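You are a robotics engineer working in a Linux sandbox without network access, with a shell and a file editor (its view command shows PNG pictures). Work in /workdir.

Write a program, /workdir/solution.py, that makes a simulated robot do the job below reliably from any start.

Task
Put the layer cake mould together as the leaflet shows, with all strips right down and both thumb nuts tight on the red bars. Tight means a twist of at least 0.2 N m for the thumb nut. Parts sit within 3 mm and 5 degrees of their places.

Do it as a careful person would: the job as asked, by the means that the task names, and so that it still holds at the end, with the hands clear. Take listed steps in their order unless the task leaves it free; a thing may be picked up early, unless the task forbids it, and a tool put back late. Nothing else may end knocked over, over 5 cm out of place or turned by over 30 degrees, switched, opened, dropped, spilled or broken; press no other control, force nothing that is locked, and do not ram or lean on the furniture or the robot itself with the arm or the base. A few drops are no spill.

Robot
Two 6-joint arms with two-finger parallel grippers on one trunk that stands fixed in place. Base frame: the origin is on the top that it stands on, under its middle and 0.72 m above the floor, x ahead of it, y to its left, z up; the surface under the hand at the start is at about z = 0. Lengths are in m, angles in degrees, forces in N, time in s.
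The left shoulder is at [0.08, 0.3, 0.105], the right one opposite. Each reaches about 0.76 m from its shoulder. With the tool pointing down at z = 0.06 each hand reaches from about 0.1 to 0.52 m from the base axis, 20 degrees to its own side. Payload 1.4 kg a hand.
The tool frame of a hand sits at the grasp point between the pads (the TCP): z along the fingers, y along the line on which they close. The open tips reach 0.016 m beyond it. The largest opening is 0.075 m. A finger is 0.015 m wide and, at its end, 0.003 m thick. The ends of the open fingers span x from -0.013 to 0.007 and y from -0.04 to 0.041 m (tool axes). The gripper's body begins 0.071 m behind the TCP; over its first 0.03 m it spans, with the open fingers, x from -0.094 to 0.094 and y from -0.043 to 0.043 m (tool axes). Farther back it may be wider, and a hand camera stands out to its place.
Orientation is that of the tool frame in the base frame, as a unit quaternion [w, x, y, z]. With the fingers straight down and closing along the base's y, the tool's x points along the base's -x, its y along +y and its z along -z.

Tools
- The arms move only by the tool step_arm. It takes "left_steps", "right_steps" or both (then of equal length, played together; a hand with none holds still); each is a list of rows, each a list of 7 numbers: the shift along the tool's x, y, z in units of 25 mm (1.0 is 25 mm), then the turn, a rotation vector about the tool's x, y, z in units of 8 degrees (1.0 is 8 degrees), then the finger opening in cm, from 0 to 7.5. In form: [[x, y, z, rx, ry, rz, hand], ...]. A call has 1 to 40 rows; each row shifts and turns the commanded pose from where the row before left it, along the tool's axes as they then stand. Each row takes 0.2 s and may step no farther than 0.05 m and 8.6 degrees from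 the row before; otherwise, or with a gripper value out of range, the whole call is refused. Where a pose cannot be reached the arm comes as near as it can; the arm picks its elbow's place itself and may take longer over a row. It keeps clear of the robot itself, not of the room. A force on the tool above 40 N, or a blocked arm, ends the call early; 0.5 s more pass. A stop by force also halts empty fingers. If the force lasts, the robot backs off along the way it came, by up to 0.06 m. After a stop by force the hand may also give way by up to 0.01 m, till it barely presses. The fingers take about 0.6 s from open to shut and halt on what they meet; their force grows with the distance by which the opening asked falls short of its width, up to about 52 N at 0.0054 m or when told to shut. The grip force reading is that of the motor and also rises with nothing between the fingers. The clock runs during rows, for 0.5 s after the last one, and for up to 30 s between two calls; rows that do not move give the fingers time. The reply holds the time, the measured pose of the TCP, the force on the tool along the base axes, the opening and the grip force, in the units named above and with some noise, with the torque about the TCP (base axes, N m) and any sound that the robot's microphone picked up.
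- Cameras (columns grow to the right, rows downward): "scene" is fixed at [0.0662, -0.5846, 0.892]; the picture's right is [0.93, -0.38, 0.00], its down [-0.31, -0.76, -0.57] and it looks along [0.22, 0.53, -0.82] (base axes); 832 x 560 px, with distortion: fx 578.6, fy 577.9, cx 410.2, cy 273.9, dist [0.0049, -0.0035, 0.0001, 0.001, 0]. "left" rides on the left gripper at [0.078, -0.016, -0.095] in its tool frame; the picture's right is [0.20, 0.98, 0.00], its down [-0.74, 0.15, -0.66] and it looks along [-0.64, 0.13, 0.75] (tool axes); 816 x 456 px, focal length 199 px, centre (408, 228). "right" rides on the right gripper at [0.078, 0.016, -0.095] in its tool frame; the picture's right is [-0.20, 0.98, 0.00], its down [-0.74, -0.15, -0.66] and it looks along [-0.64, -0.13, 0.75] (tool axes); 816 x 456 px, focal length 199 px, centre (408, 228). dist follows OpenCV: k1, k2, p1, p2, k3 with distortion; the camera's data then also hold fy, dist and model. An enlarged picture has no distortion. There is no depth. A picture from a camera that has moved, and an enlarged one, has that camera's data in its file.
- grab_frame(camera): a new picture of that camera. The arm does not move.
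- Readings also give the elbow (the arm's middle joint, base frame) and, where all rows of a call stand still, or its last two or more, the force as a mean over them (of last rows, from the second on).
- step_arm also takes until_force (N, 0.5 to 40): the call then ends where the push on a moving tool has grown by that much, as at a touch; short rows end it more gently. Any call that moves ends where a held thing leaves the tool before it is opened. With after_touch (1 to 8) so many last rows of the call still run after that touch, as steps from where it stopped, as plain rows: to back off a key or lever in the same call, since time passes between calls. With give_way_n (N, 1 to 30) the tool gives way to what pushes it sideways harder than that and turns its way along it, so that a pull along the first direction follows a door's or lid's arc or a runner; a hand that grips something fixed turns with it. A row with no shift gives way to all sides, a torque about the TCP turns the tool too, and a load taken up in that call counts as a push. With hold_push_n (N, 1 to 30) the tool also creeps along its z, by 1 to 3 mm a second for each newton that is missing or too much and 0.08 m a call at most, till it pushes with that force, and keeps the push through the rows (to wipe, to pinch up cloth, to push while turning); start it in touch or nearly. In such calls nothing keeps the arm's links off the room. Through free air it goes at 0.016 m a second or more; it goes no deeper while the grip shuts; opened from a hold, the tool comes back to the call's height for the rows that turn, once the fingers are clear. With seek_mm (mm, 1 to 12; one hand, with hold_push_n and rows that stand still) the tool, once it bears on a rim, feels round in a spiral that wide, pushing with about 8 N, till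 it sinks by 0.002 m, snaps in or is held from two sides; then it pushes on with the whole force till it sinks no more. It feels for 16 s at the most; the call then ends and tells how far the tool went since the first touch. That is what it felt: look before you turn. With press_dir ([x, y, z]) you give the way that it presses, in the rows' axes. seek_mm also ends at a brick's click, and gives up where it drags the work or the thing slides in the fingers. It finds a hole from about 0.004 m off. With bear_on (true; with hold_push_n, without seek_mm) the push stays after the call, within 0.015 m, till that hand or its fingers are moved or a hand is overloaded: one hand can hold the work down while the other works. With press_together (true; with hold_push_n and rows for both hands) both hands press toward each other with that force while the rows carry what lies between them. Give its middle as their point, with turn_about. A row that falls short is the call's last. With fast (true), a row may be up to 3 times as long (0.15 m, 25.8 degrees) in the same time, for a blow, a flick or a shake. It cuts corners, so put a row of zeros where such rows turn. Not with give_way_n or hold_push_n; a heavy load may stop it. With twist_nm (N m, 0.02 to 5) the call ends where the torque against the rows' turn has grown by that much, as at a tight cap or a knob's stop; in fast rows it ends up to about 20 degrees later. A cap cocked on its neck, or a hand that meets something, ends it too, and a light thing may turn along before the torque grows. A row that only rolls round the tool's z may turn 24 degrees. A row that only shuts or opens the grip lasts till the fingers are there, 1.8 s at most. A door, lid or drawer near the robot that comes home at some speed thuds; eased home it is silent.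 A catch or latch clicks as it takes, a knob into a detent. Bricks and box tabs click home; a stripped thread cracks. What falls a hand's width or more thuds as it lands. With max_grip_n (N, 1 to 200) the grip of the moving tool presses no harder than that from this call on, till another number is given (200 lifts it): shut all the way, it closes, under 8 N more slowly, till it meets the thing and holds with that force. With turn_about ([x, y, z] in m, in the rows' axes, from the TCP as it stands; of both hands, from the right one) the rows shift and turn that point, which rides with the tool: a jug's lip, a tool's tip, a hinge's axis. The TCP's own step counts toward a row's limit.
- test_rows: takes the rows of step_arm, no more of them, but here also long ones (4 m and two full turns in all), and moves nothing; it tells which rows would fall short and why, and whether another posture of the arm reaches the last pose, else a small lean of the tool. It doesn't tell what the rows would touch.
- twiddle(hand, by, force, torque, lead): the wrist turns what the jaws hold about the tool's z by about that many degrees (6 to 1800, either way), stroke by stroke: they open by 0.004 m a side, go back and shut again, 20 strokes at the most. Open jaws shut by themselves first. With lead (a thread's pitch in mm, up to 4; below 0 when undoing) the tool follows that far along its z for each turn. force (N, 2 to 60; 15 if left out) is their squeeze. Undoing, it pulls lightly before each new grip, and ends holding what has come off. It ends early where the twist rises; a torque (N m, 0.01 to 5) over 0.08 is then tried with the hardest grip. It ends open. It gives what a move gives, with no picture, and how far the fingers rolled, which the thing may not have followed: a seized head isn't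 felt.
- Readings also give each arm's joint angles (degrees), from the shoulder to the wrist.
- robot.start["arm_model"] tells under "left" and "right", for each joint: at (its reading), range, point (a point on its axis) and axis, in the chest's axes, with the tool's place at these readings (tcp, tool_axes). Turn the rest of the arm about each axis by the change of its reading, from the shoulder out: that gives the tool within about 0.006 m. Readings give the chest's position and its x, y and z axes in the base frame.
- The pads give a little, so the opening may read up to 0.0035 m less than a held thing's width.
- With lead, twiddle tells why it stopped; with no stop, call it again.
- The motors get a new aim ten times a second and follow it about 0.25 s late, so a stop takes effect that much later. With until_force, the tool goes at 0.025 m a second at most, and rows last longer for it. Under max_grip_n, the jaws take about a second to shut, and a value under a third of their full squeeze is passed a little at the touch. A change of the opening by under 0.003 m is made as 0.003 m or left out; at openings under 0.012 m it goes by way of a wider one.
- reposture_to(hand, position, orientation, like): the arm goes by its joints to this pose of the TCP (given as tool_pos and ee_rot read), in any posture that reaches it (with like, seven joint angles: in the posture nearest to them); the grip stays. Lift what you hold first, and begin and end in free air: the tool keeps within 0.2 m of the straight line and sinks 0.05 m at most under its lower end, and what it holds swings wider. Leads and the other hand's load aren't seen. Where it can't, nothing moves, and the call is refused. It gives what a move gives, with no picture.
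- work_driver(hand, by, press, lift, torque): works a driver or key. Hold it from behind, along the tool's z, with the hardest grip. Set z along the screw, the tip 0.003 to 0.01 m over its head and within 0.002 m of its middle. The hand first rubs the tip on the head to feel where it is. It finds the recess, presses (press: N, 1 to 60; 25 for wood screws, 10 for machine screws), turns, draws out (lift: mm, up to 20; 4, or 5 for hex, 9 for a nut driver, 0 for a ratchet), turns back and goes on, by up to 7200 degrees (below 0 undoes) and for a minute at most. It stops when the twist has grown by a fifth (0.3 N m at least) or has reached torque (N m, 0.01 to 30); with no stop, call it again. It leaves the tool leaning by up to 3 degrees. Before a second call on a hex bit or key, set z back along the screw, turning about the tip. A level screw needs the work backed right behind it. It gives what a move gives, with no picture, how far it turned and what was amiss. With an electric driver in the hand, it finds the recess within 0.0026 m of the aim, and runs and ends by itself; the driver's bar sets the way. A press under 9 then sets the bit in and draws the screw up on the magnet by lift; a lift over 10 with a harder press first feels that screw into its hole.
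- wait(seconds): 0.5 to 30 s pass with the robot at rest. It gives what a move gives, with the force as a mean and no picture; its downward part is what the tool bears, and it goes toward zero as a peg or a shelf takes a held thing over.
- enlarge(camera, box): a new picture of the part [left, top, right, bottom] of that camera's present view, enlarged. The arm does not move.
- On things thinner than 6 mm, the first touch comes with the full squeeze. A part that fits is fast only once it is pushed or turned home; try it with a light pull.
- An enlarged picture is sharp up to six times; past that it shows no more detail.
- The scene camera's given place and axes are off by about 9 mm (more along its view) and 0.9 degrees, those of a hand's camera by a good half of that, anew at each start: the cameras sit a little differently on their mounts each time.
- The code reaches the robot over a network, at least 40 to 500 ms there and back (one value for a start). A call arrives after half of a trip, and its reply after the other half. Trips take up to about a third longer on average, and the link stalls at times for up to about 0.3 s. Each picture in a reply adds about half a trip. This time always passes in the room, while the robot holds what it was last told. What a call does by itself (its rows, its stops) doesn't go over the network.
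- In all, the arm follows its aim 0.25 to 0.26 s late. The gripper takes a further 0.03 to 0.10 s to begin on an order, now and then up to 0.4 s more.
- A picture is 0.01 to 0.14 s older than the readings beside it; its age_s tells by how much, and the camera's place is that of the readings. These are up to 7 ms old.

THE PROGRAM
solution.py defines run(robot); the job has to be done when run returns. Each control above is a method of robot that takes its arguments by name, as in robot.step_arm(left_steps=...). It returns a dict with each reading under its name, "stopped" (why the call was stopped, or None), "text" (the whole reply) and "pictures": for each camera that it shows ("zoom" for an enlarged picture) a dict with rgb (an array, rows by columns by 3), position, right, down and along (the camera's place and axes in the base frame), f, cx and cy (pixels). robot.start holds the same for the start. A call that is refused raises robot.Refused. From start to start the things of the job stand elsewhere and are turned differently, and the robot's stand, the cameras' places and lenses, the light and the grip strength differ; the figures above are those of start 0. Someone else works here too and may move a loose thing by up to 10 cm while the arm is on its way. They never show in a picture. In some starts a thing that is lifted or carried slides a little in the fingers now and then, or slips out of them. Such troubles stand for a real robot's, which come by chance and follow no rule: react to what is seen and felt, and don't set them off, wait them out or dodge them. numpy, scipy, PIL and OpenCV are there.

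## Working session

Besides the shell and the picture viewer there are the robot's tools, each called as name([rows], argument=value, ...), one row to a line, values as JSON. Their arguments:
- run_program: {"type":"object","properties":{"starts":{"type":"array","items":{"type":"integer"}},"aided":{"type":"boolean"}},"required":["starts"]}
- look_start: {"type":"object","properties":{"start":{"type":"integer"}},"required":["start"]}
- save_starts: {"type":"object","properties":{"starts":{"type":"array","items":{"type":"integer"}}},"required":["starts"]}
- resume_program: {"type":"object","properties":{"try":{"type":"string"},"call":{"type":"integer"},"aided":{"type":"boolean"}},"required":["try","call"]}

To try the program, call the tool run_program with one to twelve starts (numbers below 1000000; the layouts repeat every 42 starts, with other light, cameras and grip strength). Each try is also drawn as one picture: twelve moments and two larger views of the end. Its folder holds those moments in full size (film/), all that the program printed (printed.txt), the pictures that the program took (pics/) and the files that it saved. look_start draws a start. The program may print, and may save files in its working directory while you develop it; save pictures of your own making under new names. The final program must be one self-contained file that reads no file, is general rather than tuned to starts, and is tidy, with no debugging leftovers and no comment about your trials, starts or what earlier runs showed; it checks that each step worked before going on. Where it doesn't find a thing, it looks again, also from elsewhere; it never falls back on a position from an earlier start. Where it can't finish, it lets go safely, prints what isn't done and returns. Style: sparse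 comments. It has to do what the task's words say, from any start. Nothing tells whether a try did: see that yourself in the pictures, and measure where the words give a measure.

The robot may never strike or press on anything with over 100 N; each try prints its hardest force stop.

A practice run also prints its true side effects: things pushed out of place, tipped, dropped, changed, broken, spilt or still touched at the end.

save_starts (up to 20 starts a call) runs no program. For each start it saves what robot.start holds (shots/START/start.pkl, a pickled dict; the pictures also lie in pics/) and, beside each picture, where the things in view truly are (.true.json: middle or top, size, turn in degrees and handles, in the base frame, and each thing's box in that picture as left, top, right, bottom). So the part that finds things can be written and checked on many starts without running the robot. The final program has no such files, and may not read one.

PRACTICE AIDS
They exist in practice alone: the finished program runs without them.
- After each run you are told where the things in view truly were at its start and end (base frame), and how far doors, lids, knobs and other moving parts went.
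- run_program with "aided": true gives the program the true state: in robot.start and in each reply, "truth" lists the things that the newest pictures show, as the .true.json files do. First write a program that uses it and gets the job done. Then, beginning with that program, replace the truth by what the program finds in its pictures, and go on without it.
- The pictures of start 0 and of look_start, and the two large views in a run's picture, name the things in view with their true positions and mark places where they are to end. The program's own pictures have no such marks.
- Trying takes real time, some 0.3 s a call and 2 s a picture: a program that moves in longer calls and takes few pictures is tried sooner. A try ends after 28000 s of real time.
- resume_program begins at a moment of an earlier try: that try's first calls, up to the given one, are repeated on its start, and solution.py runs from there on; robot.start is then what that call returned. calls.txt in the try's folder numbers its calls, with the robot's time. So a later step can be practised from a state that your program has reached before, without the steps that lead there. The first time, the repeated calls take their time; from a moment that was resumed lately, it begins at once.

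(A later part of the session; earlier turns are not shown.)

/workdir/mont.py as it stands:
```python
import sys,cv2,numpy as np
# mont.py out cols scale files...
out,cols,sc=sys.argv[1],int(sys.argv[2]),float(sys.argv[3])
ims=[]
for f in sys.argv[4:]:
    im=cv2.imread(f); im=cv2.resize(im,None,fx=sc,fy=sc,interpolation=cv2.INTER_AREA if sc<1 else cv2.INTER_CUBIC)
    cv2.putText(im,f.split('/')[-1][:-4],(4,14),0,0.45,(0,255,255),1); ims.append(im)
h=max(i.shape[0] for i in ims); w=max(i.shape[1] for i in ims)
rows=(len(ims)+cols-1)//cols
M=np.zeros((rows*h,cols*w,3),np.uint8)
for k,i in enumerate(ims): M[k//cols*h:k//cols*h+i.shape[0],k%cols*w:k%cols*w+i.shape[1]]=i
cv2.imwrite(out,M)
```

run_program(starts=[158,135,138,140,145,146,147,151,162,131,156,141], aided=false)

```text
start 158: the program ran to its end; ended at 1285 s after 655 calls; force stops 0; side effects: none; picture: runs/067_start158/film.png
truly, at the start (base frame, m): mould base plate middle [0.399, 0.051, 0.039], turned 121.0 degrees; long mould strip middle [0.2, 0.388, 0.031], turned -108.0 degrees; long mould strip middle [0.238, 0.375, 0.031], turned -108.0 degrees; long mould strip middle [0.276, 0.363, 0.031], turned -108.0 degrees; long mould strip middle [0.314, 0.35, 0.031], turned -108.0 degrees; cross mould strip middle [0.114, -0.136, 0.029], turned -79.0 degrees; cross mould strip middle [0.153, -0.128, 0.029], turned -79.0 degrees; cross mould strip middle [0.192, -0.121, 0.029], turned -79.0 degrees; clamp bar middle [0.378, -0.243, 0.008], turned -91.0 degrees; clamp bar middle [0.46, -0.222, 0.008], turned -113.0 degrees; thumb nut middle [0.468, 0.263, 0.008], turned -41.0 degrees; thumb nut middle [0.425, 0.396, 0.008], turned -56.0 degrees; long strip holder middle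 [0.257, 0.369, 0.011], turned -108.0 degrees; sieve middle [0.67, -0.39, 0.046], turned -100.0 degrees; leaflet middle [0.666, 0.145, 0.133], turned -92.0 degrees; cross strip holder middle [0.153, -0.128, 0.011], turned -79.0 degrees
truly, at the end (base frame, m): mould base plate middle [0.4, 0.051, 0.039], turned 120.0 degrees; long mould strip middle [0.341, 0.017, 0.031], turned 120.0 degrees; long mould strip middle [0.38, 0.039, 0.031], turned 120.0 degrees; long mould strip middle [0.419, 0.062, 0.031], turned 120.0 degrees; long mould strip middle [0.458, 0.084, 0.031], turned 120.0 degrees; cross mould strip middle [0.399, 0.05, 0.033], turned 30.0 degrees; cross mould strip middle [0.427, 0.003, 0.033], turned -150.0 degrees; cross mould strip middle [0.372, 0.098, 0.033], turned 30.0 degrees; clamp bar middle [0.355, 0.127, 0.055], turned -150.0 degrees; clamp bar middle [0.443, -0.026, 0.055], turned -150.0 degrees; thumb nut middle [0.355, 0.127, 0.071], turned 83.0 degrees; thumb nut middle [0.444, -0.025, 0.071], turned -36.0 degrees; long strip holder middle [0.256, 0.369, 0.011], turned -108.0 degrees; cross strip holder middle [0.153, -0.128, 0.011], turned -79.0 degrees
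Once more: the long strip has slid in the fingers

start 135: the program ran to its end; ended at 1091 s after 622 calls; force stops 0; side effects: none; picture: runs/067_start135/film.png
truly, at the start (base frame, m): mould base plate middle [0.372, -0.06, 0.039], turned -113.0 degrees; long mould strip middle [0.277, 0.243, 0.031], turned -60.0 degrees; long mould strip middle [0.311, 0.263, 0.031], turned -60.0 degrees; long mould strip middle [0.346, 0.283, 0.031], turned -60.0 degrees; long mould strip middle [0.38, 0.303, 0.031], turned -60.0 degrees; cross mould strip middle [0.224, -0.317, 0.029], turned -100.0 degrees; cross mould strip middle [0.263, -0.324, 0.029], turned -100.0 degrees; cross mould strip middle [0.302, -0.33, 0.029], turned -100.0 degrees; clamp bar middle [0.362, -0.379, 0.008], turned -90.0 degrees; clamp bar middle [0.453, -0.3, 0.008], turned -95.0 degrees; thumb nut middle [0.505, 0.165, 0.008], turned -45.0 degrees; thumb nut middle [0.586, 0.219, 0.008], turned -4.0 degrees; long strip holder middle [0.328, 0.273, 0.011], turned -60.0 degrees; cross strip holder middle [0.263, -0.324, 0.011], turned -100.0 degrees; sieve middle [0.67, -0.49, 0.046], turned -100.0 degrees; leaflet middle [0.662, -0.053, 0.133], turned -91.0 degrees
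truly, at the end (base frame, m): mould base plate middle [0.372, -0.06, 0.039], turned -114.0 degrees; long mould strip middle [0.31, -0.032, 0.031], turned -114.0 degrees; long mould strip middle [0.434, -0.086, 0.031], turned 67.0 degrees; long mould strip middle [0.393, -0.068, 0.031], turned 66.0 degrees; long mould strip middle [0.352, -0.05, 0.031], turned -114.0 degrees; cross mould strip middle [0.35, -0.11, 0.033], turned 156.0 degrees; cross mould strip middle [0.372, -0.059, 0.033], turned 157.0 degrees; cross mould strip middle [0.394, -0.008, 0.033], turned 157.0 degrees; clamp bar middle [0.338, -0.14, 0.055], turned -23.0 degrees; clamp bar middle [0.407, 0.022, 0.055], turned 157.0 degrees; thumb nut middle [0.407, 0.021, 0.071], turned 72.0 degrees; thumb nut middle [0.337, -0.14, 0.071], turned 19.0 degrees; cross strip holder middle [0.262, -0.323, 0.011], turned -100.0 degrees; long strip holder middle [0.328, 0.273, 0.011], turned -60.0 degrees
Once more: the thumb nut has slid in the fingers

start 138: the program ran to its end; ended at 362 s after 251 calls; force stops 0; side effects: none; picture: runs/067_start138/film.png
truly, at the start (base frame, m): mould base plate middle [0.406, 0.06, 0.039], turned -6.0 degrees; long mould strip middle [0.22, 0.319, 0.031], turned -90.0 degrees; long mould strip middle [0.26, 0.32, 0.031], turned -90.0 degrees; long mould strip middle [0.3, 0.32, 0.031], turned -90.0 degrees; long mould strip middle [0.34, 0.32, 0.031], turned -90.0 degrees; cross mould strip middle [0.222, -0.263, 0.029], turned -86.0 degrees; cross mould strip middle [0.262, -0.261, 0.029], turned -86.0 degrees; cross mould strip middle [0.302, -0.258, 0.029], turned -86.0 degrees; clamp bar middle [0.44, -0.177, 0.008], turned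 -104.0 degrees; clamp bar middle [0.519, -0.231, 0.008], turned 88.0 degrees; thumb nut middle [0.495, 0.264, 0.008], turned -29.0 degrees; thumb nut middle [0.416, 0.238, 0.008], turned -80.0 degrees; long strip holder middle [0.28, 0.32, 0.011], turned -90.0 degrees; cross strip holder middle [0.262, -0.261, 0.011], turned -86.0 degrees; sieve middle [0.67, -0.39, 0.046], turned -100.0 degrees; leaflet middle [0.667, 0.052, 0.133], turned -86.0 degrees
truly, at the end (base frame, m): mould base plate middle [0.406, 0.06, 0.039], turned -6.0 degrees; long mould strip middle [0.417, 0.165, 0.01], turned 174.0 degrees; long mould strip middle [0.403, 0.038, 0.031], turned 174.0 degrees; long mould strip middle [0.399, -0.007, 0.031], turned 174.0 degrees; long mould strip middle [0.408, 0.083, 0.031], turned 174.0 degrees; cross mould strip middle [0.222, -0.263, 0.029], turned -86.0 degrees; cross mould strip middle [0.262, -0.261, 0.029], turned -86.0 degrees; cross mould strip middle [0.302, -0.258, 0.029], turned -86.0 degrees; clamp bar middle [0.44, -0.177, 0.008], turned -104.0 degrees; clamp bar middle [0.519, -0.231, 0.008], turned 88.0 degrees; thumb nut middle [0.495, 0.264, 0.008], turned -29.0 degrees; thumb nut middle [0.416, 0.238, 0.008], turned -80.0 degrees; long strip holder middle [0.279, 0.32, 0.011], turned -90.0 degrees; cross strip holder middle [0.262, -0.261, 0.011], turned -86.0 degrees
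Once more: the fingers missed the long strip
Once more: the long strip is not where it was
Once more: the fingers don't get to the long strip
Once more: the fingers don't get to the long strip
Once more: the fingers don't get to the long strip
Once more: the fingers don't get to the long strip
Giving up: the fingers don't get to the long strip
Not done: 1 of the 4 long strips.
Not done: 3 of the 3 cross strips.
Not done: 2 of the 2 clamp bars.
Not done: 2 of the 2 thumb nuts.

start 140: the program ran to its end; ended at 1083 s after 640 calls; force stops 0; side effects: none; picture: runs/067_start140/film.png
truly, at the start (base frame, m): mould base plate middle [0.399, -0.067, 0.039], turned 174.0 degrees; long mould strip middle [0.196, 0.228, 0.031], turned -94.0 degrees; long mould strip middle [0.236, 0.225, 0.031], turned -94.0 degrees; long mould strip middle [0.275, 0.222, 0.031], turned -94.0 degrees; long mould strip middle [0.315, 0.219, 0.031], turned -94.0 degrees; cross mould strip middle [0.204, -0.349, 0.029], turned -80.0 degrees; cross mould strip middle [0.243, -0.342, 0.029], turned -80.0 degrees; cross mould strip middle [0.282, -0.335, 0.029], turned -80.0 degrees; clamp bar middle [0.38, -0.319, 0.008], turned -104.0 degrees; clamp bar middle [0.475, -0.285, 0.008], turned -83.0 degrees; thumb nut middle [0.405, 0.073, 0.008], turned -81.0 degrees; thumb nut middle [0.505, 0.093, 0.008], turned 65.0 degrees; long strip holder middle [0.255, 0.224, 0.011], turned -94.0 degrees; cross strip holder middle [0.243, -0.342, 0.011], turned -80.0 degrees; sieve middle [0.67, -0.49, 0.046], turned -100.0 degrees; leaflet middle [0.68, -0.066, 0.133], turned -86.0 degrees
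truly, at the end (base frame, m): mould base plate middle [0.398, -0.067, 0.039], turned 174.0 degrees; long mould strip middle [0.391, -0.135, 0.031], turned 174.0 degrees; long mould strip middle [0.401, -0.045, 0.031], turned -6.0 degrees; long mould strip middle [0.396, -0.09, 0.031], turned -6.0 degrees; long mould strip middle [0.406, -0.001, 0.031], turned -6.0 degrees; cross mould strip middle [0.343, -0.062, 0.033], turned 84.0 degrees; cross mould strip middle [0.398, -0.068, 0.033], turned 84.0 degrees; cross mould strip middle [0.453, -0.074, 0.033], turned 84.0 degrees; clamp bar middle [0.487, -0.077, 0.055], turned -96.0 degrees; clamp bar middle [0.312, -0.059, 0.055], turned 84.0 degrees; thumb nut middle [0.486, -0.077, 0.071], turned -97.0 degrees; thumb nut middle [0.311, -0.058, 0.071], turned 22.0 degrees; cross strip holder middle [0.243, -0.342, 0.011], turned -80.0 degrees; long strip holder middle [0.255, 0.224, 0.011], turned -94.0 degrees
Once more: the long strip has slid in the fingers

start 145: the program ran to its end; ended at 1239 s after 714 calls; force stops 0; side effects: none; picture: runs/067_start145/film.png
truly, at the start (base frame, m): mould base plate middle [0.371, -0.098, 0.039], turned -115.0 degrees; long mould strip middle [0.266, 0.184, 0.031], turned -80.0 degrees; long mould strip middle [0.305, 0.191, 0.031], turned -80.0 degrees; long mould strip middle [0.345, 0.198, 0.031], turned -80.0 degrees; long mould strip middle [0.384, 0.204, 0.031], turned -80.0 degrees; cross mould strip middle [0.25, -0.414, 0.029], turned -82.0 degrees; cross mould strip middle [0.29, -0.409, 0.029], turned -82.0 degrees; cross mould strip middle [0.33, -0.403, 0.029], turned -82.0 degrees; clamp bar middle [0.405, -0.369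, 0.008], turned -90.0 degrees; clamp bar middle [0.481, -0.378, 0.008], turned 81.0 degrees; thumb nut middle [0.515, 0.109, 0.008], turned 56.0 degrees; thumb nut middle [0.518, 0.207, 0.008], turned -87.0 degrees; long strip holder middle [0.325, 0.194, 0.011], turned -80.0 degrees; cross strip holder middle [0.29, -0.409, 0.011], turned -82.0 degrees; leaflet middle [0.678, -0.095, 0.133], turned -86.0 degrees; sieve middle [0.67, -0.54, 0.046], turned -100.0 degrees
truly, at the end (base frame, m): mould base plate middle [0.371, -0.097, 0.039], turned -115.0 degrees; long mould strip middle [0.431, -0.126, 0.031], turned -115.0 degrees; long mould strip middle [0.391, -0.107, 0.031], turned 65.0 degrees; long mould strip middle [0.35, -0.088, 0.031], turned -115.0 degrees; long mould strip middle [0.31, -0.068, 0.031], turned -115.0 degrees; cross mould strip middle [0.347, -0.147, 0.033], turned -26.0 degrees; cross mould strip middle [0.394, -0.047, 0.033], turned -25.0 degrees; cross mould strip middle [0.37, -0.097, 0.033], turned -25.0 degrees; clamp bar middle [0.408, -0.018, 0.055], turned 155.0 degrees; clamp bar middle [0.333, -0.176, 0.055], turned 155.0 degrees; thumb nut middle [0.333, -0.177, 0.071], turned 22.0 degrees; thumb nut middle [0.408, -0.018, 0.071], turned -14.0 degrees; cross strip holder middle [0.289, -0.409, 0.011], turned -82.0 degrees; long strip holder middle [0.325, 0.194, 0.011], turned -80.0 degrees
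Once more: the long strip has slid in the fingers
Once more: the thumb nut is not where it was

start 146: the program ran to its end; ended at 1141 s after 627 calls; force stops 0; side effects: none; picture: runs/067_start146/film.png
truly, at the start (base frame, m): mould base plate middle [0.357, -0.006, 0.039], turned -177.0 degrees; long mould strip middle [0.25, 0.276, 0.031], turned -97.0 degrees; long mould strip middle [0.29, 0.272, 0.031], turned -97.0 degrees; long mould strip middle [0.33, 0.267, 0.031], turned -97.0 degrees; long mould strip middle [0.369, 0.262, 0.031], turned -97.0 degrees; cross mould strip middle [0.155, -0.222, 0.029], turned -100.0 degrees; cross mould strip middle [0.195, -0.229, 0.029], turned -100.0 degrees; cross mould strip middle [0.234, -0.236, 0.029], turned -100.0 degrees; clamp bar middle [0.344, -0.293, 0.008], turned -65.0 degrees; clamp bar middle [0.47, -0.265, 0.008], turned -109.0 degrees; thumb nut middle [0.488, 0.138, 0.008], turned 45.0 degrees; thumb nut middle [0.543, 0.166, 0.008], turned -170.0 degrees; long strip holder middle [0.31, 0.269, 0.011], turned -97.0 degrees; cross strip holder middle [0.195, -0.229, 0.011], turned -100.0 degrees; sieve middle [0.67, -0.49, 0.046], turned -100.0 degrees; leaflet middle [0.679, -0.05, 0.133], turned -90.0 degrees
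truly, at the end (base frame, m): mould base plate middle [0.357, -0.006, 0.039], turned -177.0 degrees; long mould strip middle [0.354, 0.061, 0.031], turned -177.0 degrees; long mould strip middle [0.356, 0.016, 0.031], turned 3.0 degrees; long mould strip middle [0.361, -0.074, 0.031], turned -177.0 degrees; long mould strip middle [0.359, -0.029, 0.031], turned -177.0 degrees; cross mould strip middle [0.412, -0.003, 0.033], turned -87.0 degrees; cross mould strip middle [0.302, -0.009, 0.033], turned -87.0 degrees; cross mould strip middle [0.357, -0.006, 0.033], turned -87.0 degrees; clamp bar middle [0.27, -0.012, 0.055], turned 93.0 degrees; clamp bar middle [0.445, -0.002, 0.055], turned -87.0 degrees; thumb nut middle [0.269, -0.011, 0.071], turned -81.0 degrees; thumb nut middle [0.445, -0.001, 0.071], turned 100.0 degrees; long strip holder middle [0.309, 0.269, 0.011], turned -97.0 degrees; cross strip holder middle [0.194, -0.229, 0.011], turned -100.0 degrees
Once more: the thumb nut is not where it was

start 147: the program ran to its end; ended at 1185 s after 634 calls; force stops 0; side effects: none; picture: runs/067_start147/film.png
truly, at the start (base frame, m): mould base plate middle [0.382, -0.047, 0.039], turned 173.0 degrees; long mould strip middle [0.198, 0.268, 0.031], turned -91.0 degrees; long mould strip middle [0.238, 0.267, 0.031], turned -91.0 degrees; long mould strip middle [0.278, 0.267, 0.031], turned -91.0 degrees; long mould strip middle [0.318, 0.267, 0.031], turned -91.0 degrees; cross mould strip middle [0.19, -0.291, 0.029], turned -115.0 degrees; cross mould strip middle [0.227, -0.308, 0.029], turned -115.0 degrees; cross mould strip middle [0.263, -0.325, 0.029], turned -115.0 degrees; clamp bar middle [0.356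, -0.27, 0.008], turned -82.0 degrees; clamp bar middle [0.492, -0.249, 0.008], turned -86.0 degrees; thumb nut middle [0.425, 0.149, 0.008], turned 73.0 degrees; thumb nut middle [0.447, 0.206, 0.008], turned -122.0 degrees; long strip holder middle [0.258, 0.267, 0.011], turned -91.0 degrees; cross strip holder middle [0.227, -0.308, 0.011], turned -115.0 degrees; sieve middle [0.67, -0.49, 0.046], turned -100.0 degrees; leaflet middle [0.625, 0.038, 0.133], turned -89.0 degrees
truly, at the end (base frame, m): mould base plate middle [0.382, -0.047, 0.039], turned 173.0 degrees; long mould strip middle [0.39, 0.02, 0.031], turned -7.0 degrees; long mould strip middle [0.384, -0.025, 0.031], turned -7.0 degrees; long mould strip middle [0.379, -0.069, 0.031], turned -7.0 degrees; long mould strip middle [0.373, -0.114, 0.031], turned -7.0 degrees; cross mould strip middle [0.327, -0.04, 0.033], turned -97.0 degrees; cross mould strip middle [0.381, -0.047, 0.033], turned -97.0 degrees; cross mould strip middle [0.436, -0.053, 0.033], turned -97.0 degrees; clamp bar middle [0.469, -0.057, 0.055], turned 83.0 degrees; clamp bar middle [0.295, -0.035, 0.055], turned 83.0 degrees; thumb nut middle [0.294, -0.036, 0.071], turned -167.0 degrees; thumb nut middle [0.469, -0.057, 0.071], turned 155.0 degrees; cross strip holder middle [0.226, -0.307, 0.011], turned -115.0 degrees; long strip holder middle [0.257, 0.267, 0.011], turned -90.0 degrees

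start 151: the program ran to its end; ended at 1151 s after 647 calls; force stops 0; side effects: none; picture: runs/067_start151/film.png
truly, at the start (base frame, m): mould base plate middle [0.404, 0.039, 0.039], turned -164.0 degrees; long mould strip middle [0.162, 0.365, 0.031], turned -99.0 degrees; long mould strip middle [0.201, 0.358, 0.031], turned -99.0 degrees; long mould strip middle [0.241, 0.352, 0.031], turned -99.0 degrees; long mould strip middle [0.28, 0.345, 0.031], turned -99.0 degrees; cross mould strip middle [0.141, -0.218, 0.029], turned -92.0 degrees; cross mould strip middle [0.181, -0.219, 0.029], turned -92.0 degrees; cross mould strip middle [0.221, -0.22, 0.029], turned -92.0 degrees; clamp bar middle [0.317, -0.238, 0.008], turned -88.0 degrees; clamp bar middle [0.4, -0.208, 0.008], turned -62.0 degrees; thumb nut middle [0.485, 0.279, 0.008], turned 172.0 degrees; thumb nut middle [0.366, 0.228, 0.008], turned -122.0 degrees; long strip holder middle [0.221, 0.355, 0.011], turned -99.0 degrees; cross strip holder middle [0.181, -0.219, 0.011], turned -92.0 degrees; sieve middle [0.67, -0.39, 0.046], turned -100.0 degrees; leaflet middle [0.68, 0.074, 0.133], turned -90.0 degrees
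truly, at the end (base frame, m): mould base plate middle [0.404, 0.04, 0.039], turned -164.0 degrees; long mould strip middle [0.422, -0.026, 0.031], turned 16.0 degrees; long mould strip middle [0.385, 0.104, 0.031], turned -164.0 degrees; long mould strip middle [0.397, 0.061, 0.031], turned -164.0 degrees; long mould strip middle [0.41, 0.018, 0.031], turned -164.0 degrees; cross mould strip middle [0.456, 0.054, 0.033], turned -74.0 degrees; cross mould strip middle [0.403, 0.039, 0.033], turned -74.0 degrees; cross mould strip middle [0.351, 0.024, 0.033], turned -74.0 degrees; clamp bar middle [0.488, 0.064, 0.055], turned -74.0 degrees; clamp bar middle [0.319, 0.014, 0.055], turned 106.0 degrees; thumb nut middle [0.488, 0.064, 0.071], turned 71.0 degrees; thumb nut middle [0.319, 0.015, 0.071], turned -35.0 degrees; long strip holder middle [0.221, 0.355, 0.011], turned -99.0 degrees; cross strip holder middle [0.181, -0.219, 0.011], turned -92.0 degrees

start 162: the program ran to its end; ended at 1292 s after 657 calls; force stops 0; side effects: none; picture: runs/067_start162/film.png
truly, at the start (base frame, m): mould base plate middle [0.401, 0.117, 0.039], turned -38.0 degrees; long mould strip middle [0.42, 0.47, 0.031], turned -146.0 degrees; long mould strip middle [0.442, 0.437, 0.031], turned -146.0 degrees; long mould strip middle [0.465, 0.404, 0.031], turned -146.0 degrees; long mould strip middle [0.487, 0.371, 0.031], turned -146.0 degrees; cross mould strip middle [0.151, 0.042, 0.029], turned -140.0 degrees; cross mould strip middle [0.176, 0.012, 0.029], turned -140.0 degrees; cross mould strip middle [0.202, -0.019, 0.029], turned -140.0 degrees; clamp bar middle [0.231, -0.172, 0.008], turned -131.0 degrees; clamp bar middle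 [0.318, -0.198, 0.008], turned 47.0 degrees; thumb nut middle [0.617, 0.205, 0.008], turned -14.0 degrees; thumb nut middle [0.628, 0.368, 0.008], turned -165.0 degrees; sieve middle [0.339, -0.396, 0.046], turned -145.0 degrees; long strip holder middle [0.453, 0.42, 0.011], turned -146.0 degrees; leaflet middle [0.652, -0.08, 0.133], turned -139.0 degrees; cross strip holder middle [0.176, 0.012, 0.011], turned -140.0 degrees
truly, at the end (base frame, m): mould base plate middle [0.401, 0.117, 0.039], turned -38.0 degrees; long mould strip middle [0.387, 0.1, 0.031], turned 142.0 degrees; long mould strip middle [0.359, 0.065, 0.031], turned 142.0 degrees; long mould strip middle [0.443, 0.17, 0.031], turned 142.0 degrees; long mould strip middle [0.415, 0.135, 0.031], turned 142.0 degrees; cross mould strip middle [0.401, 0.118, 0.033], turned 52.0 degrees; cross mould strip middle [0.358, 0.151, 0.033], turned 52.0 degrees; cross mould strip middle [0.444, 0.083, 0.033], turned -128.0 degrees; clamp bar middle [0.332, 0.173, 0.055], turned 52.0 degrees; clamp bar middle [0.471, 0.063, 0.055], turned 52.0 degrees; thumb nut middle [0.47, 0.063, 0.071], turned -45.0 degrees; thumb nut middle [0.332, 0.172, 0.071], turned -135.0 degrees; sieve middle [0.339, -0.396, 0.046], turned -145.0 degrees; long strip holder middle [0.453, 0.42, 0.011], turned -146.0 degrees; cross strip holder middle [0.176, 0.012, 0.011], turned -140.0 degrees
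Once more: stopped in row 8 (left hand): the held thing left the tool; the commanded pose is now the measured one

start 131: the program ran to its end; ended at 1225 s after 599 calls; force stops 0; side effects: none; picture: runs/067_start131/film.png
truly, at the start (base frame, m): mould base plate middle [0.181, 0.094, 0.039], turned -177.0 degrees; long mould strip middle [0.254, 0.387, 0.031], turned -117.0 degrees; long mould strip middle [0.289, 0.369, 0.031], turned -117.0 degrees; long mould strip middle [0.325, 0.351, 0.031], turned -117.0 degrees; long mould strip middle [0.361, 0.333, 0.031], turned -117.0 degrees; cross mould strip middle [0.148, -0.14, 0.029], turned -75.0 degrees; cross mould strip middle [0.187, -0.13, 0.029], turned -75.0 degrees; cross mould strip middle [0.225, -0.119, 0.029], turned -75.0 degrees; clamp bar middle [0.402, -0.262, 0.008], turned 75.0 degrees; clamp bar middle [0.447, -0.102, 0.008], turned 13.0 degrees; thumb nut middle [0.414, 0.032, 0.008], turned -125.0 degrees; thumb nut middle [0.502, 0.325, 0.008], turned 27.0 degrees; long strip holder middle [0.307, 0.36, 0.011], turned -117.0 degrees; cross strip holder middle [0.187, -0.13, 0.011], turned -75.0 degrees; sieve middle [0.67, -0.39, 0.046], turned -100.0 degrees; leaflet middle [0.682, 0.039, 0.133], turned -87.0 degrees
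truly, at the end (base frame, m): mould base plate middle [0.181, 0.095, 0.039], turned -178.0 degrees; long mould strip middle [0.184, 0.027, 0.031], turned -178.0 degrees; long mould strip middle [0.183, 0.072, 0.031], turned -177.0 degrees; long mould strip middle [0.179, 0.162, 0.031], turned -178.0 degrees; long mould strip middle [0.181, 0.117, 0.031], turned -177.0 degrees; cross mould strip middle [0.181, 0.095, 0.033], turned -88.0 degrees; cross mould strip middle [0.237, 0.097, 0.033], turned -87.0 degrees; cross mould strip middle [0.126, 0.092, 0.033], turned -87.0 degrees; clamp bar middle [0.269, 0.098, 0.055], turned 92.0 degrees; clamp bar middle [0.093, 0.091, 0.055], turned 92.0 degrees; thumb nut middle [0.269, 0.098, 0.071], turned -138.0 degrees; thumb nut middle [0.093, 0.091, 0.071], turned -161.0 degrees; long strip holder middle [0.307, 0.36, 0.011], turned -117.0 degrees; cross strip holder middle [0.187, -0.13, 0.011], turned -75.0 degrees

start 156: the program ran to its end; ended at 1115 s after 694 calls; force stops 0; side effects: none; picture: runs/067_start156/film.png
truly, at the start (base frame, m): mould base plate middle [0.192, 0.044, 0.039], turned -8.0 degrees; long mould strip middle [0.183, 0.348, 0.031], turned -86.0 degrees; long mould strip middle [0.223, 0.35, 0.031], turned -86.0 degrees; long mould strip middle [0.263, 0.353, 0.031], turned -86.0 degrees; long mould strip middle [0.303, 0.356, 0.031], turned -86.0 degrees; cross mould strip middle [0.191, -0.168, 0.029], turned -121.0 degrees; cross mould strip middle [0.225, -0.189, 0.029], turned -121.0 degrees; cross mould strip middle [0.26, -0.209, 0.029], turned -121.0 degrees; clamp bar middle [0.426, -0.028, 0.008], turned -44.0 degrees; clamp bar middle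 [0.46, -0.184, 0.008], turned 64.0 degrees; thumb nut middle [0.448, 0.162, 0.008], turned 77.0 degrees; thumb nut middle [0.353, 0.194, 0.008], turned -3.0 degrees; long strip holder middle [0.243, 0.352, 0.011], turned -86.0 degrees; cross strip holder middle [0.225, -0.189, 0.011], turned -121.0 degrees; sieve middle [0.67, -0.39, 0.046], turned -100.0 degrees; leaflet middle [0.685, 0.027, 0.133], turned -88.0 degrees
truly, at the end (base frame, m): mould base plate middle [0.192, 0.044, 0.039], turned -8.0 degrees; long mould strip middle [0.182, -0.023, 0.031], turned 172.0 degrees; long mould strip middle [0.201, 0.111, 0.031], turned 172.0 degrees; long mould strip middle [0.188, 0.022, 0.031], turned -8.0 degrees; long mould strip middle [0.194, 0.066, 0.031], turned 172.0 degrees; cross mould strip middle [0.137, 0.052, 0.033], turned -98.0 degrees; cross mould strip middle [0.192, 0.044, 0.033], turned -98.0 degrees; cross mould strip middle [0.246, 0.036, 0.033], turned -98.0 degrees; clamp bar middle [0.105, 0.056, 0.055], turned -98.0 degrees; clamp bar middle [0.279, 0.032, 0.055], turned 82.0 degrees; thumb nut middle [0.279, 0.032, 0.071], turned 49.0 degrees; thumb nut middle [0.104, 0.057, 0.071], turned 21.0 degrees; long strip holder middle [0.243, 0.352, 0.011], turned -86.0 degrees; cross strip holder middle [0.225, -0.189, 0.011], turned -120.0 degrees
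Once more: the thumb nut is not where it was

start 141: the program ran to its end; ended at 1111 s after 601 calls; force stops 0; side effects: none; picture: runs/067_start141/film.png
truly, at the start (base frame, m): mould base plate middle [0.347, 0.032, 0.039], turned -158.0 degrees; long mould strip middle [0.196, 0.289, 0.031], turned -78.0 degrees; long mould strip middle [0.235, 0.297, 0.031], turned -78.0 degrees; long mould strip middle [0.274, 0.306, 0.031], turned -78.0 degrees; long mould strip middle [0.313, 0.314, 0.031], turned -78.0 degrees; cross mould strip middle [0.234, -0.237, 0.029], turned -85.0 degrees; cross mould strip middle [0.274, -0.233, 0.029], turned -85.0 degrees; cross mould strip middle [0.314, -0.229, 0.029], turned -85.0 degrees; clamp bar middle [0.416, -0.245, 0.008], turned 109.0 degrees; clamp bar middle [0.517, -0.224, 0.008], turned 95.0 degrees; thumb nut middle [0.42, 0.255, 0.008], turned -9.0 degrees; thumb nut middle [0.471, 0.198, 0.008], turned -46.0 degrees; long strip holder middle [0.254, 0.301, 0.011], turned -78.0 degrees; cross strip holder middle [0.274, -0.233, 0.011], turned -85.0 degrees; sieve middle [0.67, -0.39, 0.046], turned -100.0 degrees; leaflet middle [0.641, 0.107, 0.133], turned -94.0 degrees
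truly, at the end (base frame, m): mould base plate middle [0.347, 0.033, 0.039], turned -158.0 degrees; long mould strip middle [0.372, -0.03, 0.031], turned -158.0 degrees; long mould strip middle [0.322, 0.096, 0.031], turned 22.0 degrees; long mould strip middle [0.339, 0.054, 0.031], turned -158.0 degrees; long mould strip middle [0.355, 0.012, 0.031], turned -158.0 degrees; cross mould strip middle [0.296, 0.012, 0.033], turned -68.0 degrees; cross mould strip middle [0.347, 0.033, 0.033], turned -68.0 degrees; cross mould strip middle [0.398, 0.053, 0.033], turned -68.0 degrees; clamp bar middle [0.265, 0.0, 0.055], turned -68.0 degrees; clamp bar middle [0.428, 0.066, 0.055], turned 112.0 degrees; thumb nut middle [0.429, 0.066, 0.071], turned 116.0 degrees; thumb nut middle [0.265, 0.0, 0.071], turned 64.0 degrees; long strip holder middle [0.254, 0.301, 0.011], turned -78.0 degrees; cross strip holder middle [0.274, -0.233, 0.011], turned -84.0 degrees
```

```bash
cd /workdir; cmp solution.py dev/solution_067.py && echo same; cat runs/067_start138/printed.txt; wc -l runs/067_start138/calls.txt; sed -n 140,251p runs/067_start138/calls.txt | cut -c1-150; ls runs/067_start138/pics | tail -50 | tr '\n' ' '
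```

```text
same
Once more: the fingers missed the long strip
Once more: the long strip is not where it was
Once more: the fingers don't get to the long strip
Once more: the fingers don't get to the long strip
Once more: the fingers don't get to the long strip
Once more: the fingers don't get to the long strip
Giving up: the fingers don't get to the long strip
Not done: 1 of the 4 long strips.
Not done: 3 of the 3 cross strips.
Not done: 2 of the 2 clamp bars.
Not done: 2 of the 2 thumb nuts.
251 runs/067_start138/calls.txt
140 212.4 s reposture_to
141 213.3 s step_arm
142 213.4 s grab_frame
143 215.8 s step_arm
144 215.9 s grab_frame
145 217.8 s step_arm
146 219.0 s step_arm
147 220.6 s step_arm
148 223.0 s step_arm
149 224.4 s reposture_to
150 225.4 s step_arm
151 228.0 s reposture_to
152 229.0 s step_arm
153 229.1 s grab_frame
154 229.6 s grab_frame
155 230.0 s enlarge
156 233.6 s step_arm
157 235.9 s step_arm
158 238.3 s step_arm
159 238.3 s grab_frame
160 238.8 s enlarge
161 240.9 s step_arm
162 242.5 s step_arm
163 242.5 s grab_frame
164 243.0 s enlarge
165 249.0 s step_arm
166 250.1 s step_arm
167 251.9 s step_arm
168 252.0 s grab_frame
169 252.4 s enlarge
170 258.3 s reposture_to
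171 259.2 s step_arm
172 260.6 s step_arm
173 261.5 s reposture_to
174 262.5 s step_arm
175 262.5 s grab_frame
176 265.1 s step_arm
177 265.2 s grab_frame
178 267.4 s step_arm
179 268.5 s step_arm
180 269.7 s step_arm
181 270.7 s step_arm
182 271.7 s step_arm
183 273.9 s step_arm
184 274.8 s reposture_to
185 275.7 s step_arm
186 275.8 s grab_frame
187 278.1 s step_arm
188 278.2 s grab_frame
189 279.6 s step_arm
190 280.5 s step_arm
191 282.1 s step_arm
192 283.5 s reposture_to
193 284.5 s step_arm
194 284.5 s grab_frame
195 288.0 s reposture_to
196 289.0 s step_arm
197 289.1 s grab_frame
198 294.8 s reposture_to
199 295.8 s step_arm
200 295.8 s grab_frame
201 300.0 s enlarge
202 304.1 s reposture_to
203 305.1 s step_arm
204 305.2 s grab_frame
205 308.1 s step_arm
206 308.1 s grab_frame
207 309.7 s step_arm
208 310.6 s step_arm
209 311.6 s step_arm
210 312.6 s step_arm
211 314.6 s step_arm
212 315.5 s reposture_to
213 316.5 s step_arm
214 316.6 s grab_frame
215 319.7 s step_arm
216 319.7 s grab_frame
217 321.3 s step_arm
218 322.3 s step_arm
219 323.2 s step_arm
220 324.2 s step_arm
221 326.4 s step_arm
222 327.3 s reposture_to
223 328.3 s step_arm
224 328.4 s grab_frame
225 331.4 s step_arm
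226 331.5 s grab_frame
227 333.0 s step_arm
228 334.0 s step_arm
229 334.9 s step_arm
230 335.9 s step_arm
231 338.1 s step_arm
232 339.0 s reposture_to
233 339.9 s step_arm
234 340.0 s grab_frame
235 343.0 s step_arm
236 343.0 s grab_frame
237 344.6 s step_arm
238 345.6 s step_arm
239 346.5 s step_arm
240 347.5 s step_arm
241 349.8 s step_arm
242 350.9 s reposture_to
243 351.9 s step_arm
244 351.9 s grab_frame
245 355.1 s step_arm
246 355.2 s grab_frame
247 356.7 s step_arm
248 357.7 s step_arm
249 359.6 s step_arm
250 360.8 s reposture_to
251 361.8 s step_arm
182_zoom.json 182_zoom.png 187_left.json 187_left.png 188_zoom.json 188_zoom.png 191_left.json 191_left.png 192_zoom.json 192_zoom.png 197_left.json 197_left.png 198_zoom.json 198_zoom.png 205_left.json 205_left.png 207_left.json 207_left.png 216_left.json 216_left.png 219_left.json 219_left.png 225_scene.json 225_scene.png 228_left.json 228_left.png 231_left.json 231_left.png 232_zoom.json 232_zoom.png 236_left.json 236_left.png 238_left.json 238_left.png 247_left.json 247_left.png 249_left.json 249_left.png 257_left.json 257_left.png 259_left.json 259_left.png 268_left.json 268_left.png 270_left.json 270_left.png 279_left.json 279_left.png 281_left.json 281_left.png 
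```

View /workdir/runs/067_start138/film.png

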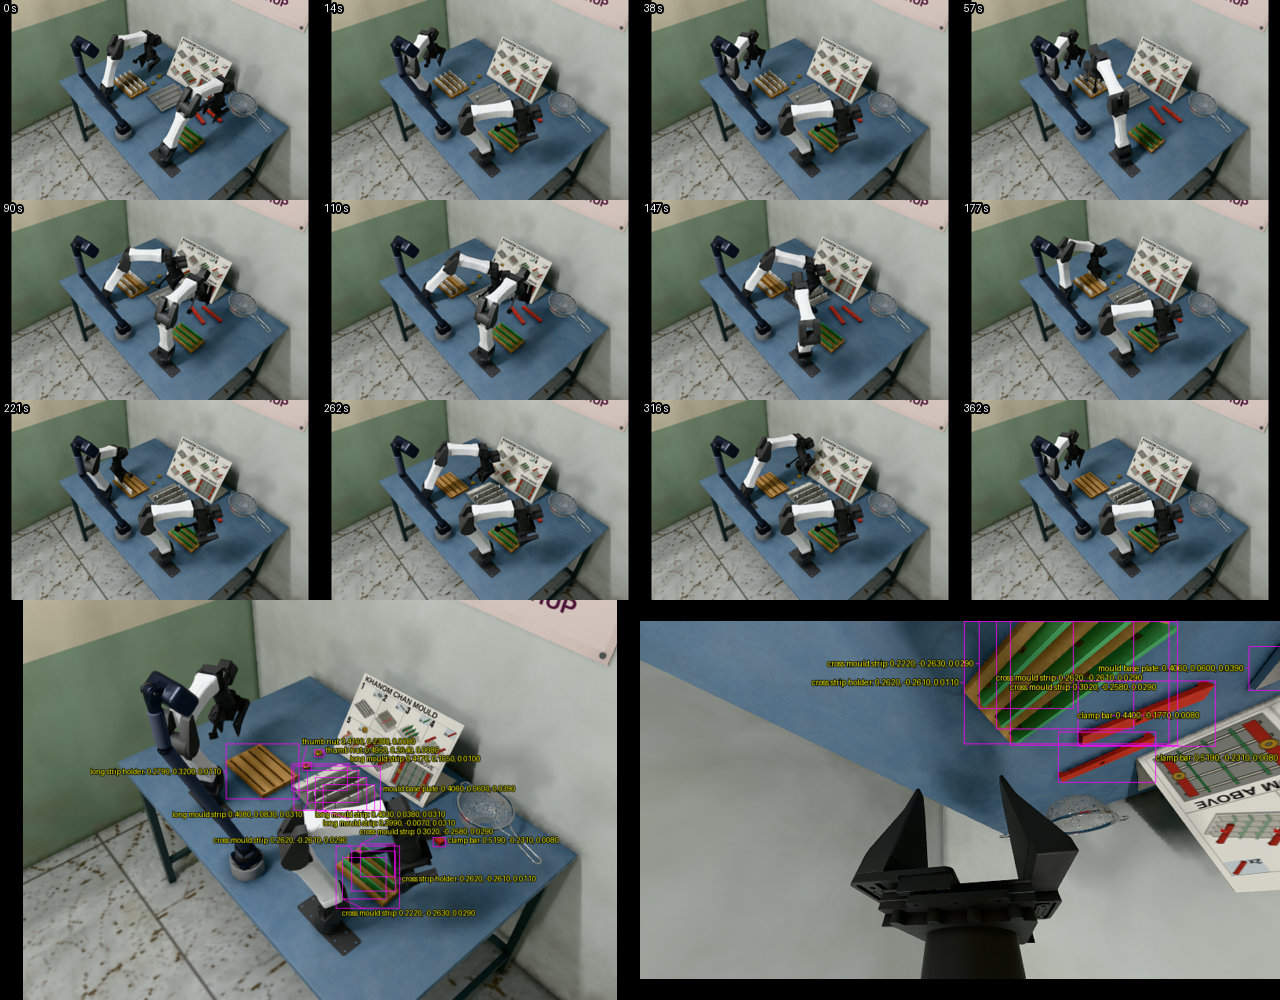

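```bash
cd /workdir; P=runs/067_start138/pics; ls $P | grep png | tail -32 | tr '\n' ' '; python mont.py tmp/m.png 2 0.9 $P/191_left.png $P/192_zoom.png $P/197_left.png $P/198_zoom.png $P/205_left.png $P/207_left.png $P/216_left.png $P/219_left.png
```

```text
156_zoom.png 160_left.png 161_zoom.png 168_left.png 170_left.png 180_right.png 181_left.png 182_zoom.png 187_left.png 188_zoom.png 191_left.png 192_zoom.png 197_left.png 198_zoom.png 205_left.png 207_left.png 216_left.png 219_left.png 225_scene.png 228_left.png 231_left.png 232_zoom.png 236_left.png 238_left.png 247_left.png 249_left.png 257_left.png 259_left.png 268_left.png 270_left.png 279_left.png 281_left.png 
```

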